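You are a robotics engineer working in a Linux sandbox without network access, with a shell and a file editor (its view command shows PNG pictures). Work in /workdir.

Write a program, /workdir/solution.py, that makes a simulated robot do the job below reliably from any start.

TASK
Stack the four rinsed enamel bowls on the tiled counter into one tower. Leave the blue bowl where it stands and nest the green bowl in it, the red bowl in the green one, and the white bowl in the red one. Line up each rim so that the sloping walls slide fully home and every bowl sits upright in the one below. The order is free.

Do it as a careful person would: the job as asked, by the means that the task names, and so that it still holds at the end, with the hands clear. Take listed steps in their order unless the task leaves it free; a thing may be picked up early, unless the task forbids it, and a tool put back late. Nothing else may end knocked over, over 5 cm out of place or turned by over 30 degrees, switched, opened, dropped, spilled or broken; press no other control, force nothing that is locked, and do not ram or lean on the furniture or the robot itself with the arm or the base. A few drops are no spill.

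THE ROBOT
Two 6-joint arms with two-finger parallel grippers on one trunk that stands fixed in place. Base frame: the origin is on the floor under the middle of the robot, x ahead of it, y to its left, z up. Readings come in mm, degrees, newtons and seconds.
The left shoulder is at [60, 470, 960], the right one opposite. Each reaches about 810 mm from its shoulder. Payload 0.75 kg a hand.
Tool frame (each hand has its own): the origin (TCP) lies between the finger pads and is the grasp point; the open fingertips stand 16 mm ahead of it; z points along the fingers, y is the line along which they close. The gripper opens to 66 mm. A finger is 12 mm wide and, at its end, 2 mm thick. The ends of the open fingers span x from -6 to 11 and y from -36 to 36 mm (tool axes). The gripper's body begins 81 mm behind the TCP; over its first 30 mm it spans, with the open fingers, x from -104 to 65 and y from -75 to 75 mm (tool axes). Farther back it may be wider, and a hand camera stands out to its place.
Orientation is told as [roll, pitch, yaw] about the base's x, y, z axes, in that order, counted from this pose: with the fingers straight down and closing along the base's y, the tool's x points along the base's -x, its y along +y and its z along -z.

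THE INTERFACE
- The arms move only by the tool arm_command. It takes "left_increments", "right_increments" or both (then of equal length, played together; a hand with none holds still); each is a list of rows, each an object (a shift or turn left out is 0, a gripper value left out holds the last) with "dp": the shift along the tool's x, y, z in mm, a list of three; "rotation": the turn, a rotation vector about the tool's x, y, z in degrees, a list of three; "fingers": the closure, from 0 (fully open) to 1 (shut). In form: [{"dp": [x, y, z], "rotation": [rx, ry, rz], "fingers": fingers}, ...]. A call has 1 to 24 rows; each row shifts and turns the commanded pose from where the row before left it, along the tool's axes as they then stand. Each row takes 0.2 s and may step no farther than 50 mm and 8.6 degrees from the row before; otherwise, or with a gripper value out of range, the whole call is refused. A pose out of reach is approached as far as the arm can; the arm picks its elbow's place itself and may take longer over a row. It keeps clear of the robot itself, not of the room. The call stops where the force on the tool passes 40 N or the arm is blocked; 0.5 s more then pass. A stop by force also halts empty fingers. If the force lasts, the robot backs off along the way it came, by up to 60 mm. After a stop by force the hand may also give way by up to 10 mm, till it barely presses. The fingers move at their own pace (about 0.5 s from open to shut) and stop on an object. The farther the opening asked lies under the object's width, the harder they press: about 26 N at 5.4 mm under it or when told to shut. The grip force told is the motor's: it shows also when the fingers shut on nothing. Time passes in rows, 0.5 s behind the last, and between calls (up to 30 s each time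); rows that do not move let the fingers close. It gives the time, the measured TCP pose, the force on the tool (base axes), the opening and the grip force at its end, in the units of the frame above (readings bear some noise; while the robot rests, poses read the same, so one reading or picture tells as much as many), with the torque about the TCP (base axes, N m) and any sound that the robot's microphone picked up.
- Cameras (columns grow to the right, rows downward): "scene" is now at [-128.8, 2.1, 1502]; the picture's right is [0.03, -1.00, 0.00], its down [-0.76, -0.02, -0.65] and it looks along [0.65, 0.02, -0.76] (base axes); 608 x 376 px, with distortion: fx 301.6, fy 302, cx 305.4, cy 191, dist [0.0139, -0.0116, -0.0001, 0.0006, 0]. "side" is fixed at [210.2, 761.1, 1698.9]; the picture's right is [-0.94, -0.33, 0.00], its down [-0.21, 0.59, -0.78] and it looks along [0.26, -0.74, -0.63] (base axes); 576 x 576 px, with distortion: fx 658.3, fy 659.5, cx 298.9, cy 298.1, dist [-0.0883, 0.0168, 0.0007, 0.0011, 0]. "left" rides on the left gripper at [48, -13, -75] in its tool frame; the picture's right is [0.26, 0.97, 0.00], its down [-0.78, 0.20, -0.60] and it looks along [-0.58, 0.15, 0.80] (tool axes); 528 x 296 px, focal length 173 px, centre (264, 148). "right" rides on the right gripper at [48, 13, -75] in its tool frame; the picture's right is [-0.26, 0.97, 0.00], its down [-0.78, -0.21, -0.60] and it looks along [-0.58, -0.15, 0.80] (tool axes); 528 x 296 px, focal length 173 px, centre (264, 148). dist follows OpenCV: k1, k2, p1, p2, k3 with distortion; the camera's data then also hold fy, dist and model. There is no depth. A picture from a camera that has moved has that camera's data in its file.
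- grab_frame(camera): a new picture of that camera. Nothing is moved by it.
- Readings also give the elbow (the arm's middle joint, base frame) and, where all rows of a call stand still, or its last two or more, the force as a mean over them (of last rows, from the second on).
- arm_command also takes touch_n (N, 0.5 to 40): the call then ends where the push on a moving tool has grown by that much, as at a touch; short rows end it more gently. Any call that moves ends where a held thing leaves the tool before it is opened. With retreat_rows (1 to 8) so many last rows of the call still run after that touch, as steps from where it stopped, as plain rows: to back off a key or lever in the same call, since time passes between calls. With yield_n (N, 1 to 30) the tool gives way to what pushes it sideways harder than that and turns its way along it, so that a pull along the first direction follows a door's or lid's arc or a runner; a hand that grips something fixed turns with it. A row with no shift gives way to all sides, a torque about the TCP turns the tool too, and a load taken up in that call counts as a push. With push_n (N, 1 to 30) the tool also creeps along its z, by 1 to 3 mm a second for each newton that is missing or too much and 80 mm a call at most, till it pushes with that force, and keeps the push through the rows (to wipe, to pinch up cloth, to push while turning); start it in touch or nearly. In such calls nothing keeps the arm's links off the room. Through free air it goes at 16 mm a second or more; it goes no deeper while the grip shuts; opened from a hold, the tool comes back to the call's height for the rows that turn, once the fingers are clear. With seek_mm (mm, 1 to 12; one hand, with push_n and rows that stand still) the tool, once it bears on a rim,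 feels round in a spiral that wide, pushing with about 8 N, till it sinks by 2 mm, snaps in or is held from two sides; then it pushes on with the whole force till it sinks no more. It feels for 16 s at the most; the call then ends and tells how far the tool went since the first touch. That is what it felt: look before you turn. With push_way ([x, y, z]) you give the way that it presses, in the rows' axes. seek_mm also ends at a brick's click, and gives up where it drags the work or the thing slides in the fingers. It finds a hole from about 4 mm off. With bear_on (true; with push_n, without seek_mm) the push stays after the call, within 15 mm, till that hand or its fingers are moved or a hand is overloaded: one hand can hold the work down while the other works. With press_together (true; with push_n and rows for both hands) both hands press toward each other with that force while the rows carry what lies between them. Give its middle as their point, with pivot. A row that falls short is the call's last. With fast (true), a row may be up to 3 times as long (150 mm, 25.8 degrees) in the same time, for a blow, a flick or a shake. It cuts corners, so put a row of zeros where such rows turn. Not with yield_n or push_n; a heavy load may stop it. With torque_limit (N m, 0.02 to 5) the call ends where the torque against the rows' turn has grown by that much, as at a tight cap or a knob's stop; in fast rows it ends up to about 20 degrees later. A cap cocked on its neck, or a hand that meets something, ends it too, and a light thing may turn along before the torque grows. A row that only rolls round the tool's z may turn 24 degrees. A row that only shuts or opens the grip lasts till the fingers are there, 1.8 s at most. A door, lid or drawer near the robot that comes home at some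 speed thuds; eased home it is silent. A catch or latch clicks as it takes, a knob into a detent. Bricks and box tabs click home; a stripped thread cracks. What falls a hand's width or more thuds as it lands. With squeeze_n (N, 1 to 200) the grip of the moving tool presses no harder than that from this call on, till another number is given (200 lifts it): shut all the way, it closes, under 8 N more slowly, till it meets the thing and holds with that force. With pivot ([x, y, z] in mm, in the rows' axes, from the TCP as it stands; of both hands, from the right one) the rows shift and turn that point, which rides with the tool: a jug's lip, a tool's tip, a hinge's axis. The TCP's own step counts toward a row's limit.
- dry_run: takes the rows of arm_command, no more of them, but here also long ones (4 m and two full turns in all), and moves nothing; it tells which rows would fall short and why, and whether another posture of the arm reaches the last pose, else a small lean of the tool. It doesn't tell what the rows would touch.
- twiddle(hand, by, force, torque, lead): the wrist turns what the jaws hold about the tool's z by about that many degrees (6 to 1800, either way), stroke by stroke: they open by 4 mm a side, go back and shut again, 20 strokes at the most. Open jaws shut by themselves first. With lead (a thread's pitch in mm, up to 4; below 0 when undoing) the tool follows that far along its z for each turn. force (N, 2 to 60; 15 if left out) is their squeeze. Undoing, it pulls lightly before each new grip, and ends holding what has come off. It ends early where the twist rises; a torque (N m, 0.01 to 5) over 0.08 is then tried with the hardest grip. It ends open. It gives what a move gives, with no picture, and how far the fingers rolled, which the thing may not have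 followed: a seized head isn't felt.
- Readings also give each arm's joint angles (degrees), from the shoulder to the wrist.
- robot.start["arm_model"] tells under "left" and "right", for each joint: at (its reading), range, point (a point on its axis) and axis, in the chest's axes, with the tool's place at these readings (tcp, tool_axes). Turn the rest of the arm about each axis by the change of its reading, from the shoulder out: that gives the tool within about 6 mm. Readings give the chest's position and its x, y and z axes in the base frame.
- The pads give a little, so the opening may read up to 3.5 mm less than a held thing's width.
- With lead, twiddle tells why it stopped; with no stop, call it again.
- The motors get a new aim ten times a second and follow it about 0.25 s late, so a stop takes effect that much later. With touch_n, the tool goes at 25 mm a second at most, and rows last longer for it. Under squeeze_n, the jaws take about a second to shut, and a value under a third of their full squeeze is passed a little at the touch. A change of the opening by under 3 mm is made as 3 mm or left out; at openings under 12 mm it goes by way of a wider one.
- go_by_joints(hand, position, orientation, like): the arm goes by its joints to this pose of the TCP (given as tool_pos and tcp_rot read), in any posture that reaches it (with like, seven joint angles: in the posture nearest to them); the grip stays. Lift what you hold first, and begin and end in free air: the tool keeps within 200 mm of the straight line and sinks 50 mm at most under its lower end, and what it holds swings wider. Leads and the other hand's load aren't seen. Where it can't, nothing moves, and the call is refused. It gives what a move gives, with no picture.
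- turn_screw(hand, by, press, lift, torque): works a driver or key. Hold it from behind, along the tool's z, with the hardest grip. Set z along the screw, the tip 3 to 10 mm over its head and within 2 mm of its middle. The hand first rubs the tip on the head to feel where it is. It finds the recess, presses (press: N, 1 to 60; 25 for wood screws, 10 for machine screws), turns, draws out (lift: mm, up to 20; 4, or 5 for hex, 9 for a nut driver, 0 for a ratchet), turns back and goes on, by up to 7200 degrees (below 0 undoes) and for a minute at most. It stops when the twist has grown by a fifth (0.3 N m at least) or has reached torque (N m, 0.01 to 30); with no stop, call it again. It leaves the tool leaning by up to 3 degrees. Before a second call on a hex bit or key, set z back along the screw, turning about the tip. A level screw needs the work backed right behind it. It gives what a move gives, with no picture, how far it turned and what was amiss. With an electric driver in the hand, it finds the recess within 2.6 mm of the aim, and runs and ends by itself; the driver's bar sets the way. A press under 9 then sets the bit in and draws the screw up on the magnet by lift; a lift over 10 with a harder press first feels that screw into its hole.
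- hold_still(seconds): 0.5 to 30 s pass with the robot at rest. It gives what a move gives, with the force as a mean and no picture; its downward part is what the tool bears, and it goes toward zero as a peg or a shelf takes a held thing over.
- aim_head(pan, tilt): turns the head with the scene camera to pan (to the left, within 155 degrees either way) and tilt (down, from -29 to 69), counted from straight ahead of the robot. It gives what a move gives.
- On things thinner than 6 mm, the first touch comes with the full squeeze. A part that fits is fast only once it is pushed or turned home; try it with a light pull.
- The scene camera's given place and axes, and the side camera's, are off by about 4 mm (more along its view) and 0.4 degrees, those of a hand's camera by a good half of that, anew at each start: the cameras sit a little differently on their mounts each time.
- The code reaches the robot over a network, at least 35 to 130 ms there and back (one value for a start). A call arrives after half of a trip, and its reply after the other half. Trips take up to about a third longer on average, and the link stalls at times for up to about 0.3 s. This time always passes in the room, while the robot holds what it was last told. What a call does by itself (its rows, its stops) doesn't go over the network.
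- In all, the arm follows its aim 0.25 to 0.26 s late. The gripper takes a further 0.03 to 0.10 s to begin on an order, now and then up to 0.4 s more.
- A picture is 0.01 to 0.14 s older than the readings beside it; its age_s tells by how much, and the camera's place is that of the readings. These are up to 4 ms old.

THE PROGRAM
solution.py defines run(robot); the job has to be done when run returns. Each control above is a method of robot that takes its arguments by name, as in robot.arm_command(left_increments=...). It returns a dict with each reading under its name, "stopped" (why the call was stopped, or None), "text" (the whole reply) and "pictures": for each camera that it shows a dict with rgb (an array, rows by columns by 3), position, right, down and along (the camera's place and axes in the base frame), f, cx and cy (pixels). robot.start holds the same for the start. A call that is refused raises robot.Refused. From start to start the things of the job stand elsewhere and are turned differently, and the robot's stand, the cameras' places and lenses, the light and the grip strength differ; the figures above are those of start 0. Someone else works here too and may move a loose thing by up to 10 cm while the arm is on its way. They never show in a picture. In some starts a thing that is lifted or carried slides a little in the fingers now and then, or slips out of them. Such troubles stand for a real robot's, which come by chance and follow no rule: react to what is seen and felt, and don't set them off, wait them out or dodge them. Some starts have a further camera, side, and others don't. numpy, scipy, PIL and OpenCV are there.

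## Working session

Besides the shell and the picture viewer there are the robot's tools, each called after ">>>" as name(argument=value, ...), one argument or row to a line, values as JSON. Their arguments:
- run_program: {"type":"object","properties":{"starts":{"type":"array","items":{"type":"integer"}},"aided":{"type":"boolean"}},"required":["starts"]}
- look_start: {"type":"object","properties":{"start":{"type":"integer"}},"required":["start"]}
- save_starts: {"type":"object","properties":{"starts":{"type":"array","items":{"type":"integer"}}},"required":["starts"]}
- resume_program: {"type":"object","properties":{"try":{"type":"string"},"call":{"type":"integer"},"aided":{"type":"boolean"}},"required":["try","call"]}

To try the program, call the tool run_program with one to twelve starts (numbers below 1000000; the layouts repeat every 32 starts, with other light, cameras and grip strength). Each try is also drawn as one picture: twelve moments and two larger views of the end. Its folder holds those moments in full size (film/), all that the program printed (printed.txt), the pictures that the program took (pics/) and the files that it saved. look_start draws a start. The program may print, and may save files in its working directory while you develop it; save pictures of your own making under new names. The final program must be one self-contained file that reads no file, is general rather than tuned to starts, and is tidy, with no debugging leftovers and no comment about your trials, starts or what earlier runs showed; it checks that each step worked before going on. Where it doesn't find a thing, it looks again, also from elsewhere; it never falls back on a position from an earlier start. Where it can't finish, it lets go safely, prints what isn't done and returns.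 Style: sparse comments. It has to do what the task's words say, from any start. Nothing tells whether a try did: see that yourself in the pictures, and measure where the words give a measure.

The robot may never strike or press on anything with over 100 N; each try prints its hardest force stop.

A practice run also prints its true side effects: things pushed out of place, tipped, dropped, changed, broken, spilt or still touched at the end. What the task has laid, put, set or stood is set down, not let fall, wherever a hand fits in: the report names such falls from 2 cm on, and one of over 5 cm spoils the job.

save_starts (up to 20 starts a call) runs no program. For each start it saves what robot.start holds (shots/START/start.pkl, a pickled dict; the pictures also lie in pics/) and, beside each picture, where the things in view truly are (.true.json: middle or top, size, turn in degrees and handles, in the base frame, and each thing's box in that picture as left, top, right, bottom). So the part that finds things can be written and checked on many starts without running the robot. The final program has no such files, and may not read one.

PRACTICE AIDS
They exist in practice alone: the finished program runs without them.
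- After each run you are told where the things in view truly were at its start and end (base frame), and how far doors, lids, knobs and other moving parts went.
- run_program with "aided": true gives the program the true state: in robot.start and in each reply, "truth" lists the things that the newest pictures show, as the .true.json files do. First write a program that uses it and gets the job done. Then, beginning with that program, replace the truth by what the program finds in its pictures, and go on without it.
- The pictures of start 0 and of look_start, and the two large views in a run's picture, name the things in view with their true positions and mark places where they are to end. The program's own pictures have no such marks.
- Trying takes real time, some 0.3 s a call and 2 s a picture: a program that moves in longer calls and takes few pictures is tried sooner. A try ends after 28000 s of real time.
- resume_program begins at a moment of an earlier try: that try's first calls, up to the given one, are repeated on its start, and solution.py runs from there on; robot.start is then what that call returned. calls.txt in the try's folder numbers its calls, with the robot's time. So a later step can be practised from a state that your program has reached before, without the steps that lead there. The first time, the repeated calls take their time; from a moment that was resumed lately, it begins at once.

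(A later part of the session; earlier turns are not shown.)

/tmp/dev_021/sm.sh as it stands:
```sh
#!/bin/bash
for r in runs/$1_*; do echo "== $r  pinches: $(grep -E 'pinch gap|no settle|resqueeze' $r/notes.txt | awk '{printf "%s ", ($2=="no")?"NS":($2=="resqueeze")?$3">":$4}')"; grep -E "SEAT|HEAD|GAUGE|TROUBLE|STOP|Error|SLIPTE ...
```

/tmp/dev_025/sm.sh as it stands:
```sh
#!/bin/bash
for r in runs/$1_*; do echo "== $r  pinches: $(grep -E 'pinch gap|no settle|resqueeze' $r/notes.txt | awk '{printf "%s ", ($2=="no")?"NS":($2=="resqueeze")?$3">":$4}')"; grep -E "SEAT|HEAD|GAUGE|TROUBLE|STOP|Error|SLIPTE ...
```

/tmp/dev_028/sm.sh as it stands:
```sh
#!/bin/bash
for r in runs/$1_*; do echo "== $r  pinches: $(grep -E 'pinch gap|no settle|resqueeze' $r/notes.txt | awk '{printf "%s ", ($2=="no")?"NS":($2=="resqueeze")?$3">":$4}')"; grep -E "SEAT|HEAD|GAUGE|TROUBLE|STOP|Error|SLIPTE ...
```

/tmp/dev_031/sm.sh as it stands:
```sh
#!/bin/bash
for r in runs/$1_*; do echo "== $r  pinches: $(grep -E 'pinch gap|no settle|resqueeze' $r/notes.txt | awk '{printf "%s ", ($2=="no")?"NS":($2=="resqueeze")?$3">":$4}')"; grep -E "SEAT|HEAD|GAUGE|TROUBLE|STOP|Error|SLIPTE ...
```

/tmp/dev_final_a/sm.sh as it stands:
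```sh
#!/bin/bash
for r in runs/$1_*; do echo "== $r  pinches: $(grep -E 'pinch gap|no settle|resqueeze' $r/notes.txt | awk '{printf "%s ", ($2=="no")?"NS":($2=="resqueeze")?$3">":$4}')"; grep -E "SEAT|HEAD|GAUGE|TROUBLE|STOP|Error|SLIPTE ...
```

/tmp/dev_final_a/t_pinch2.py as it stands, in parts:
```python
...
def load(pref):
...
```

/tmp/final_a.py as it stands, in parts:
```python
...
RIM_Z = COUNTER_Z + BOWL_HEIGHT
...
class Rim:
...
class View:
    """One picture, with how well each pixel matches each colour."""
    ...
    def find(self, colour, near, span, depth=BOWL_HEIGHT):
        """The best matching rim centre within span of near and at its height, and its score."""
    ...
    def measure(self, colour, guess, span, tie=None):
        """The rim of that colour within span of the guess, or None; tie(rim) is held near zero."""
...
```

```bash
cd /workdir && cp /tmp/final_a.py solution.py && dev/sm.sh 034 'grip ' | cut -c1-200; grep -E "look .* green" runs/034_start674/notes.txt | head -14 | cut -c1-170
```

```text
== runs/034_start414  pinches: 2.9 2.9 3.5 3.2 
 21.1 grip green az 88 miss [-0.7 0.6 1.4] d 322 J [-29.7 27.5 -111. ]
 23.5 TROUBLE the green bowl slid in the fingers
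 49.2 grip green az 88 miss [-0.6 -0.2 -1. ] d 317 J [-31.7 27.1 -109. ]
 62.4 SEAT green az 94 [4.9 -0.1 19.1] tilt 3.6 [3.1 -1.8] give [-2.1 -2.8]  TRUE (478,18,983 t3 y4) (476,16,1013 t2 y21)
 71.4 SEAT green az 74 [-1.5 -0.8 2. ] tilt 1.3 [-1.2 -0.5] give [-0.6 -1.1]  TRUE (475,20,981 t0 y2) (476,20,996 t1 y2)
 84.2 GAUGE green 18 rise 1.2 tilt 1.9 [0.7 -1.7] TRUE (475,20,981 t0 y2) (476,20,996 t0 y2)
100.3 grip red az -72 miss [2.8 1.2 -0.4] d 334 J [-31.5 32.3 -106. ]
115.1 SEAT red az -87 [1.3 1.5 1.5] tilt 0.1 [-0.1 0. ] give [-1.2 0.3]  TRUE (471,29,981 t0 y31) (470,29,996 t0 y31) (471,29,1012 t1 y31)
127.2 GAUGE red 31 rise 2.0 tilt 1.3 [-0.2 -1.3] TRUE (471,29,981 t0 y31) (470,29,996 t0 y31) (471,29,1012 t1 y31)
145.1 grip white az 63 miss [-0.3 0.3 1. ] d 267 J [-33.9 26.3 -107.5]
162.0 SEAT white az 111 [-1.2 0.3 6.6] tilt 0.9 [0.3 -0.8] give [-1.1 -1.3]  TRUE (463,25,981 t0 y38) (464,25,996 t0 y38) (463,26,1011 t1 y38) (463,25,1027 t1 y38)
174.9 GAUGE white 44 rise 1.9 tilt 1.6 [0.5 -1.5] TRUE (463,25,981 t0 y38) (464,25,996 t0 y38) (463,26,1011 t1 y38) (463,25,1027 t1 y38)
== runs/034_start674  pinches: 5.5 4.0 6.0 3.8 4.5 3.5 3.2 3.2 6.0 3.2 
 17.5 grip green az 71 miss [1.1 0.9 0.4] d 420 J [-28.4 37.5 -112.5]
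 26.9 grip green az 87 miss [1. 1.3 -0.4] d 433 J [-6.2 31.9 -149.6]
 59.3 grip green az -111 miss [-0. -0.7 0.1] d 531 J [-28.8 31.1 -122.9]
 68.4 grip green az -87 miss [-1.3 -1. -0.3] d 552 J [-44.7 54.8 -91.1]
 82.4 SEAT green az -95 [5.5 -1.7 7.6] tilt 3.6 [-3.5 -0.5] give [-1.5 0.9]  TRUE (620,22,981 t0 y28) (622,23,1001 t4 y26)
 89.4 SEAT green az -95 [3.2 1.5 10.3] tilt 2.1 [-0.8 1.9] give [-1.6 1.8]  TRUE (618,23,983 t3 y27) (618,25,1003 t1 y27)
102.4 GAUGE green 25 rise -1.0 tilt 1.6 [0.2 1.6] TRUE (609,42,981 t0 y34) (609,43,996 t1 y34)
119.1 grip red az -74 miss [-0.5 -2.6 -0.3] d 362 J [-58.4 32.5 -80.1]
128.4 grip red az -48 miss [0.2 -2.4 -0.1] d 405 J [-53.9 59.8 -58.3]
143.6 SEAT red az -94 [3.1 1.6 11.1] tilt 1.0 [-1. 0.] give [-1.9 1.7]  TRUE (610,44,981 t0 y30) (610,45,996 t0 y30) (610,45,1016 t1 y27)
156.4 GAUGE red 40 rise 5.4 tilt 7.1 [-1.7 -6.9] TRUE (607,52,981 t0 y31) (607,52,996 t0 y31) (608,55,1015 t6 y31)
160.4 RESEAT left 50
170.8 grip red az -93 miss [-1.5 -0.6 1. ] d 526 J [-33. 32.9 -117.7]
179.8 SEAT red az -95 [3. 1.6 11. ] tilt 1.4 [-1.3 -0.5] give [-1.8 1.3]  TRUE (607,51,983 t3 y25) (608,52,998 t3 y25) (608,54,1015 t1 y25)
192.7 GAUGE red 47 rise 0.4 tilt 0.8 [-0.3 -0.7] TRUE (606,52,981 t0 y25) (606,52,996 t0 y25) (606,52,1011 t0 y25)
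205.9 grip white az 57 miss [0.1 -0.4 0. ] d 360 J [-11.7 28.3 -140.2]
236.1 grip white az -110 miss [1.1 -0.3 -0.7] d 538 J [-26.5 31.5 -125. ]
248.9 grip white az -87 miss [0.2 -0.1 0.1] d 559 J [-43.6 55.3 -92.3]
262.9 SEAT white az -96 [2.9 0.4 9.3] tilt 2.6 [-2.4 -1.2] give [-2.4 1.3]  TRUE (607,50,981 t1 y25) (608,50,997 t1 y25) (607,50,1012 t1 y25) (608,51,1030 t2 y25)
275.5 GAUGE white 68 rise 3.3 tilt 0.9 [0.8 -0.4] TRUE (607,49,981 t0 y24) (607,49,996 t0 y24) (607,49,1011 t0 y24) (607,48,1026 t0 y24)
 14.2   look 1 green vs guess [ 3.4  1.3 -7.2] n [-0.1  1.2] sup 81 tipdepth -59.7 gap 40.0 | vs true [ 2.8  1.2 -7.2] tilt 0 yaw 8.0
 16.3   look 2 green vs guess [-0.5 -0.6  0.9] n [ 0.  -0.4] sup 80 tipdepth 8.6 gap 40.0 | vs true [ 2.2  2.  -5. ] tilt 0 yaw 8.0
 23.6   look 3 green vs guess [ 7.8  2.5 -0.5] n [-0.2  0.4] sup 79 tipdepth -53.1 gap 40.5 | vs true [ 2.2  3.7 -5.9] tilt 0 yaw 0.0
 25.6   look 4 green vs guess [-0.6 -0.7 -0.3] n [ 0.1 -0.4] sup 88 tipdepth 5.9 gap 40.5 | vs true [ 1.4  3.4 -5.8] tilt 0 yaw 0.0
 29.3   look 5 green vs guess [-2.9  4.1 -1.7] n [1.3 3. ] sup 51 tipdepth 15.5 gap 4.0 | vs true [ 1.5  4.7 -4.5] tilt 4 yaw 4.0
 32.0   look 7 green vs guess [-1.  -0.2  0.2] n [0.6 1. ] sup 45 tipdepth 16.5 gap 4.0 | vs true [ 1.6  2.5 -4.6] tilt 1 yaw 5.0
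 33.5   look 8 green vs guess [ 0.5 -0.3  0.9] n [2.1 1.9] sup 48 tipdepth 17.5 gap 4.0 | vs true [ 1.8  3.  -3.5] tilt 2 yaw 5.0
 34.8   look 9 green vs guess [-0.1  0.5 -0.2] n [0.6 0.5] sup 50 tipdepth 17.4 gap 4.0 | vs true [ 1.9  2.9 -4.5] tilt 0 yaw 5.0
 55.8   look 13 green vs guess [-3.7 -2.1 -6. ] n [ 0.3 -0.3] sup 80 tipdepth -62.2 gap 40.0 | vs true [-2.6 -1.3 -6. ] tilt 0 yaw 6.0
 58.1   look 14 green vs guess [ 0.9  1.3 -0.5] n [0.4 0.7] sup 63 tipdepth 6.4 gap 40.0 | vs true [-1.3 -0.4 -6.3] tilt 0 yaw 6.0
 65.2   look 15 green vs guess [-5.1 -2.6 -4.3] n [ 0.9 -0.9] sup 83 tipdepth -53.9 gap 40.0 | vs true [ -3.2  -1.8 -11.6] tilt 0 yaw 1.0
 67.2   look 16 green vs guess [ 0.   1.  -0.4] n [-0.   0.2] sup 73 tipdepth 0.6 gap 40.0 | vs true [ -2.1  -1.8 -10.7] tilt 0 yaw 1.0
 71.1   look 17 green vs guess [-8.9 -2.4 -1.1] n [-4.  -1.5] sup 62 tipdepth 15.5 gap 3.5 | vs true [ -2.9  -3.9 -11.3] tilt 5 yaw 31.0
 72.7   look 19 green vs guess [-1.1  0.2  0.9] n [-4.6  5. ] sup 61 tipdepth 16.9 gap 3.5 | vs true [-4.8 -0.5 -9.3] tilt 6 yaw 31.0
```

```bash
cd /workdir && cmp solution.py /tmp/final_a.py && cat > dev/t_674.py <<'EOF'
import sys, json, glob, numpy as np
sys.path.insert(0, '/workdir')
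from solution import *
from PIL import Image
np.set_printoptions(precision=0, suppress=True)
g = np.array([545, -240, RIM_Z])
for f in sorted(glob.glob('runs/033_start674/pics/0[0-7]*.png')):
    if f.split('/')[-1].startswith('000'): continue
    j = json.load(open(f[:-4] + '.json')); j = j.get('camera', j) if isinstance(j.get('camera'), dict) else j
    j['rgb'] = np.array(Image.open(f).convert('RGB'))
    try:
        v = View(j)
    except Exception as e:
        print(f, list(j)); break
    if 'scene' in f: print(f[-13:], v.find('green', g, 130))
    else:
        r = v.measure('green', Rim(g), 120)
        print(f[-13:], r and r.centre)
        if r: g = np.r_[r.centre[:2], RIM_Z]
EOF
python dev/t_674.py; rm -rf __pycache__; for s in 27 453 490 525; do echo "-- $s"; cat runs/03[23]_start$s/printed.txt | cut -c1-80; done; grep -l Setback runs/03[23]_*/printed.txt
```

```text
005_scene.png (array([ 543., -243.,  981.]), np.float32(0.8827772))
008_right.png [ 547. -242.  974.]
011_right.png [ 546. -241.  975.]
018_right.png [ 557. -241.  974.]
020_right.png [ 557. -240.  975.]
028_right.png [ 559. -238.  975.]
030_right.png [ 559. -237.  976.]
037_right.png [ 571. -238.  974.]
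040_right.png [ 571. -237.  975.]
047_right.png [ 574. -235.  975.]
049_right.png [ 573. -233.  976.]
057_right.png [ 584. -238.  975.]
060_scene.png (array([ 582., -240.,  981.]), np.float32(0.9379163))
063_right.png [ 584. -238.  974.]
066_right.png [ 584. -237.  975.]
073_right.png [ 586. -234.  974.]
076_right.png [ 586. -233.  975.]
-- 27
Setback: the red bowl slipped out.
Setback: stopped in row 1 (left hand): the held thing left the tool; the command
Setback: stopped in row 3 (right hand): the held thing left the tool; the comman
Setback: the white bowl slid in the fingers.
Setback: stopped in row 3 (right hand): the held thing left the tool; the comman
All four bowls are nested.
-- 453
Setback: stopped in row 3 (left hand): the held thing left the tool; the command
All four bowls are nested.
-- 490
Setback: the red bowl slid in the fingers.
Setback: the red bowl slid in the fingers.
All four bowls are nested.
-- 525
Setback: the red bowl slid in the fingers.
Setback: stopped in row 3 (left hand): the held thing left the tool; the command
Setback: stopped in row 1 (left hand): the held thing left the tool; the command
Setback: stopped in row 3 (left hand): the held thing left the tool; the command
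Setback: stopped in row 3 (left hand): the held thing left the tool; the command
Setback: the white bowl slid in the fingers.
All four bowls are nested.
runs/032_start27/printed.txt
runs/033_start453/printed.txt
runs/033_start490/printed.txt
runs/033_start525/printed.txt
runs/033_start674/printed.txt
```

>>> run_program(
  starts=[826,860,1003,1231],
)

```text
start 826: the program ran to its end; ended at 194 s after 148 calls; force stops 0; side effects: none; picture: runs/035_start826/film.png
truly, at the start (base frame, mm): enamel bowl middle [386.0, -208.0, 951.0], turned -6.0 degrees; enamel bowl top [521.0, -8.0, 924.0], turned -136.0 degrees; enamel bowl middle [552.0, 266.0, 951.0], turned -169.0 degrees; enamel bowl top [384.0, -208.0, 924.0], turned -6.0 degrees; enamel bowl middle [419.0, -543.0, 951.0], turned -4.0 degrees; enamel bowl top [554.0, 267.0, 924.0], turned -169.0 degrees; enamel bowl middle [519.0, -10.0, 951.0], turned -136.0 degrees; stove oven dial middle [290.0, 657.0, 833.0], turned to 0.0 degrees (shut 0.0, open 260.0); left hot plate heat dial middle [639.0, -160.0, 959.0], turned to 210.0 degrees (shut 210.0, open 0.0)
truly, at the end (base frame, mm): enamel bowl middle [517.0, -20.0, 966.0], turned -10.0 degrees; enamel bowl top [515.0, -20.0, 924.0], turned -130.0 degrees; enamel bowl middle [513.0, -18.0, 981.0], turned 150.0 degrees; enamel bowl top [515.0, -20.0, 939.0], turned -10.0 degrees; enamel bowl middle [517.0, -18.0, 996.0], turned 30.0 degrees; enamel bowl top [515.0, -19.0, 954.0], turned 150.0 degrees; pink dish cloth middle [287.0, -734.0, 921.0], its own corners [[183.0, -636.0, 921.0], [187.0, -833.0, 921.0], [386.0, -829.0, 921.0], [381.0, -632.0, 921.0]], 100% lying open; stove oven dial middle [290.0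, 657.0, 833.0], turned to 0.0 degrees (shut 0.0, open 260.0); stove front right knob middle [291.0, 814.0, 833.0], turned to 0.0 degrees (shut 0.0, open 160.0); right hot plate heat dial middle [638.0, -380.0, 959.0], turned to 210.0 degrees (shut 210.0, open 0.0)
truly, parts that move: stove oven dial turns from 0 (shut) to 260 (open) degrees: 0 at the start, 0 to 0 on the way, 0 at the end; left hot plate heat dial turns from 210 (shut) to 0 (open) degrees: 210 at the start, 210 to 210 on the way, 210 at the end; right hot plate heat dial turns from 210 (shut) to 0 (open) degrees: 210 at the start, 210 to 210 on the way, 210 at the end; stove front right knob turns from 0 (shut) to 160 (open) degrees: 0 at the start, 0 to 0 on the way, 0 at the end; blender speed dial turns from 0 (shut) to 110 (open) degrees: 0 at the start, 0 to 0 on the way, 0 at the end; dish cabinet right drawer slides from 0 (shut) to 312 (open) mm: 0 at the start, 0 to 0 on the way, 0 at the end; dish cabinet left drawer slides from 0 (shut) to 312 (open) mm: 0 at the start, 0 to 0 on the way, 0 at the end
Setback: the green bowl slid in the fingers.
All four bowls are nested.

start 860: the program ran to its end; ended at 165 s after 128 calls; force stops 0; side effects: none; picture: runs/035_start860/film.png
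truly, at the start (base frame, mm): enamel bowl middle [447.0, -183.0, 951.0], turned -111.0 degrees; enamel bowl top [487.0, 6.0, 924.0], turned -91.0 degrees; enamel bowl middle [471.0, 343.0, 951.0], turned -7.0 degrees; enamel bowl top [448.0, -181.0, 924.0], turned -111.0 degrees; enamel bowl middle [543.0, -470.0, 951.0], turned 96.0 degrees; enamel bowl top [469.0, 343.0, 924.0], turned -7.0 degrees; enamel bowl middle [487.0, 4.0, 951.0], turned -91.0 degrees
truly, at the end (base frame, mm): enamel bowl middle [488.0, 3.0, 966.0], turned -124.0 degrees; enamel bowl top [490.0, 5.0, 924.0], turned -84.0 degrees; enamel bowl middle [491.0, 4.0, 981.0], turned -44.0 degrees; enamel bowl top [490.0, 5.0, 939.0], turned -124.0 degrees; enamel bowl middle [489.0, 7.0, 996.0], turned 116.0 degrees; enamel bowl top [490.0, 5.0, 954.0], turned -44.0 degrees; pink dish cloth middle [337.0, -734.0, 921.0], its own corners [[233.0, -636.0, 921.0], [237.0, -833.0, 921.0], [436.0, -829.0, 921.0], [431.0, -632.0, 921.0]], 100% lying open; stove oven dial middle [340.0, 657.0, 833.0], turned to 0.0 degrees (shut 0.0, open 260.0); stove front right knob middle [341.0, 814.0, 833.0], turned to 0.0 degrees (shut 0.0, open 160.0)
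truly, parts that move: stove oven dial turns from 0 (shut) to 260 (open) degrees: 0 at the start, 0 to 0 on the way, 0 at the end; stove front right knob turns from 0 (shut) to 160 (open) degrees: 0 at the start, 0 to 0 on the way, 0 at the end; left hot plate heat dial turns from 210 (shut) to 0 (open) degrees: 210 at the start, 210 to 210 on the way, 210 at the end; blender speed dial turns from 0 (shut) to 110 (open) degrees: 0 at the start, 0 to 0 on the way, 0 at the end; right hot plate heat dial turns from 210 (shut) to 0 (open) degrees: 210 at the start, 210 to 210 on the way, 210 at the end; dish cabinet right drawer slides from 0 (shut) to 312 (open) mm: 0 at the start, 0 to 0 on the way, 0 at the end; dish cabinet left drawer slides from 0 (shut) to 312 (open) mm: 0 at the start, 0 to 0 on the way, 0 at the end
All four bowls are nested.

start 1003: the program ran to its end; ended at 151 s after 112 calls; force stops 0; side effects: none; picture: runs/035_start1003/film.png
truly, at the start (base frame, mm): enamel bowl middle [625.0, -197.0, 951.0], turned 164.0 degrees; enamel bowl top [495.0, 16.0, 924.0], turned -18.0 degrees; enamel bowl middle [556.0, 228.0, 951.0], turned 68.0 degrees; enamel bowl top [627.0, -197.0, 924.0], turned 164.0 degrees; enamel bowl middle [618.0, -405.0, 951.0], turned -106.0 degrees; enamel bowl top [555.0, 226.0, 924.0], turned 68.0 degrees; enamel bowl middle [497.0, 15.0, 951.0], turned -18.0 degrees
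truly, at the end (base frame, mm): enamel bowl middle [500.0, 15.0, 966.0], turned 177.0 degrees; enamel bowl top [502.0, 14.0, 924.0], turned -23.0 degrees; enamel bowl middle [504.0, 17.0, 982.0], turned 57.0 degrees; enamel bowl top [502.0, 14.0, 939.0], turned 177.0 degrees; enamel bowl middle [504.0, 13.0, 997.0], turned -63.0 degrees; enamel bowl top [502.0, 15.0, 955.0], turned 57.0 degrees; pink dish cloth middle [387.0, -734.0, 921.0], its own corners [[283.0, -636.0, 921.0], [287.0, -833.0, 921.0], [486.0, -829.0, 921.0], [481.0, -632.0, 921.0]], 100% lying open; stove oven dial middle [390.0, 657.0, 833.0], turned to 0.0 degrees (shut 0.0, open 260.0); stove front right knob middle [391.0, 814.0, 833.0], turned to 0.0 degrees (shut 0.0, open 160.0)
truly, parts that move: stove oven dial turns from 0 (shut) to 260 (open) degrees: 0 at the start, 0 to 0 on the way, 0 at the end; stove front right knob turns from 0 (shut) to 160 (open) degrees: 0 at the start, 0 to 0 on the way, 0 at the end; left hot plate heat dial turns from 210 (shut) to 0 (open) degrees: 210 at the start, 210 to 210 on the way, 210 at the end; blender speed dial turns from 0 (shut) to 110 (open) degrees: 0 at the start, 0 to 0 on the way, 0 at the end; right hot plate heat dial turns from 210 (shut) to 0 (open) degrees: 210 at the start, 210 to 210 on the way, 210 at the end; dish cabinet left drawer slides from 0 (shut) to 312 (open) mm: 0 at the start, 0 to 0 on the way, 0 at the end; dish cabinet right drawer slides from 0 (shut) to 312 (open) mm: 0 at the start, 0 to 0 on the way, 0 at the end
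All four bowls are nested.

start 1231: the program ran to its end; ended at 184 s after 138 calls; force stops 0; side effects: none; picture: runs/035_start1231/film.png
truly, at the start (base frame, mm): enamel bowl middle [438.0, -226.0, 951.0], turned 100.0 degrees; enamel bowl top [529.0, 51.0, 924.0], turned 74.0 degrees; enamel bowl middle [423.0, 326.0, 951.0], turned -112.0 degrees; enamel bowl top [438.0, -228.0, 924.0], turned 100.0 degrees; enamel bowl middle [439.0, -449.0, 951.0], turned 170.0 degrees; enamel bowl top [424.0, 328.0, 924.0], turned -112.0 degrees; enamel bowl middle [530.0, 53.0, 951.0], turned 74.0 degrees; left hot plate heat dial middle [639.0, -160.0, 959.0], turned to 210.0 degrees (shut 210.0, open 0.0); blender speed dial middle [662.0, 150.0, 975.0], turned to 0.0 degrees (shut 0.0, open 110.0)
truly, at the end (base frame, mm): enamel bowl middle [521.0, 51.0, 966.0], turned 153.0 degrees; enamel bowl top [523.0, 50.0, 924.0], turned 73.0 degrees; enamel bowl middle [522.0, 48.0, 981.0], turned -127.0 degrees; enamel bowl top [523.0, 50.0, 939.0], turned 153.0 degrees; enamel bowl middle [522.0, 49.0, 997.0], turned -127.0 degrees; enamel bowl top [523.0, 50.0, 954.0], turned -127.0 degrees; pink dish cloth middle [287.0, -734.0, 921.0], its own corners [[183.0, -636.0, 921.0], [187.0, -833.0, 921.0], [386.0, -829.0, 921.0], [381.0, -632.0, 921.0]], 100% lying open; stove oven dial middle [290.0, 657.0, 833.0], turned to 0.0 degrees (shut 0.0, open 260.0); stove front right knob middle [291.0, 814.0, 833.0], turned to 0.0 degrees (shut 0.0, open 160.0); right hot plate heat dial middle [638.0, -380.0, 959.0], turned to 210.0 degrees (shut 210.0, open 0.0)
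truly, parts that move: left hot plate heat dial turns from 210 (shut) to 0 (open) degrees: 210 at the start, 210 to 210 on the way, 210 at the end; blender speed dial turns from 0 (shut) to 110 (open) degrees: 0 at the start, 0 to 0 on the way, 0 at the end; right hot plate heat dial turns from 210 (shut) to 0 (open) degrees: 210 at the start, 210 to 210 on the way, 210 at the end; stove oven dial turns from 0 (shut) to 260 (open) degrees: 0 at the start, 0 to 0 on the way, 0 at the end; stove front right knob turns from 0 (shut) to 160 (open) degrees: 0 at the start, 0 to 0 on the way, 0 at the end; dish cabinet right drawer slides from 0 (shut) to 312 (open) mm: 0 at the start, 0 to 0 on the way, 0 at the end; dish cabinet left drawer slides from 0 (shut) to 312 (open) mm: 0 at the start, 0 to 0 on the way, 0 at the end
All four bowls are nested.
```

```bash
cd /workdir && cmp solution.py /tmp/final_a.py && cmp solution.py runs/032_start24/solution.py && echo same && grep -c -i "dbg" solution.py
```

```text
same
0
```

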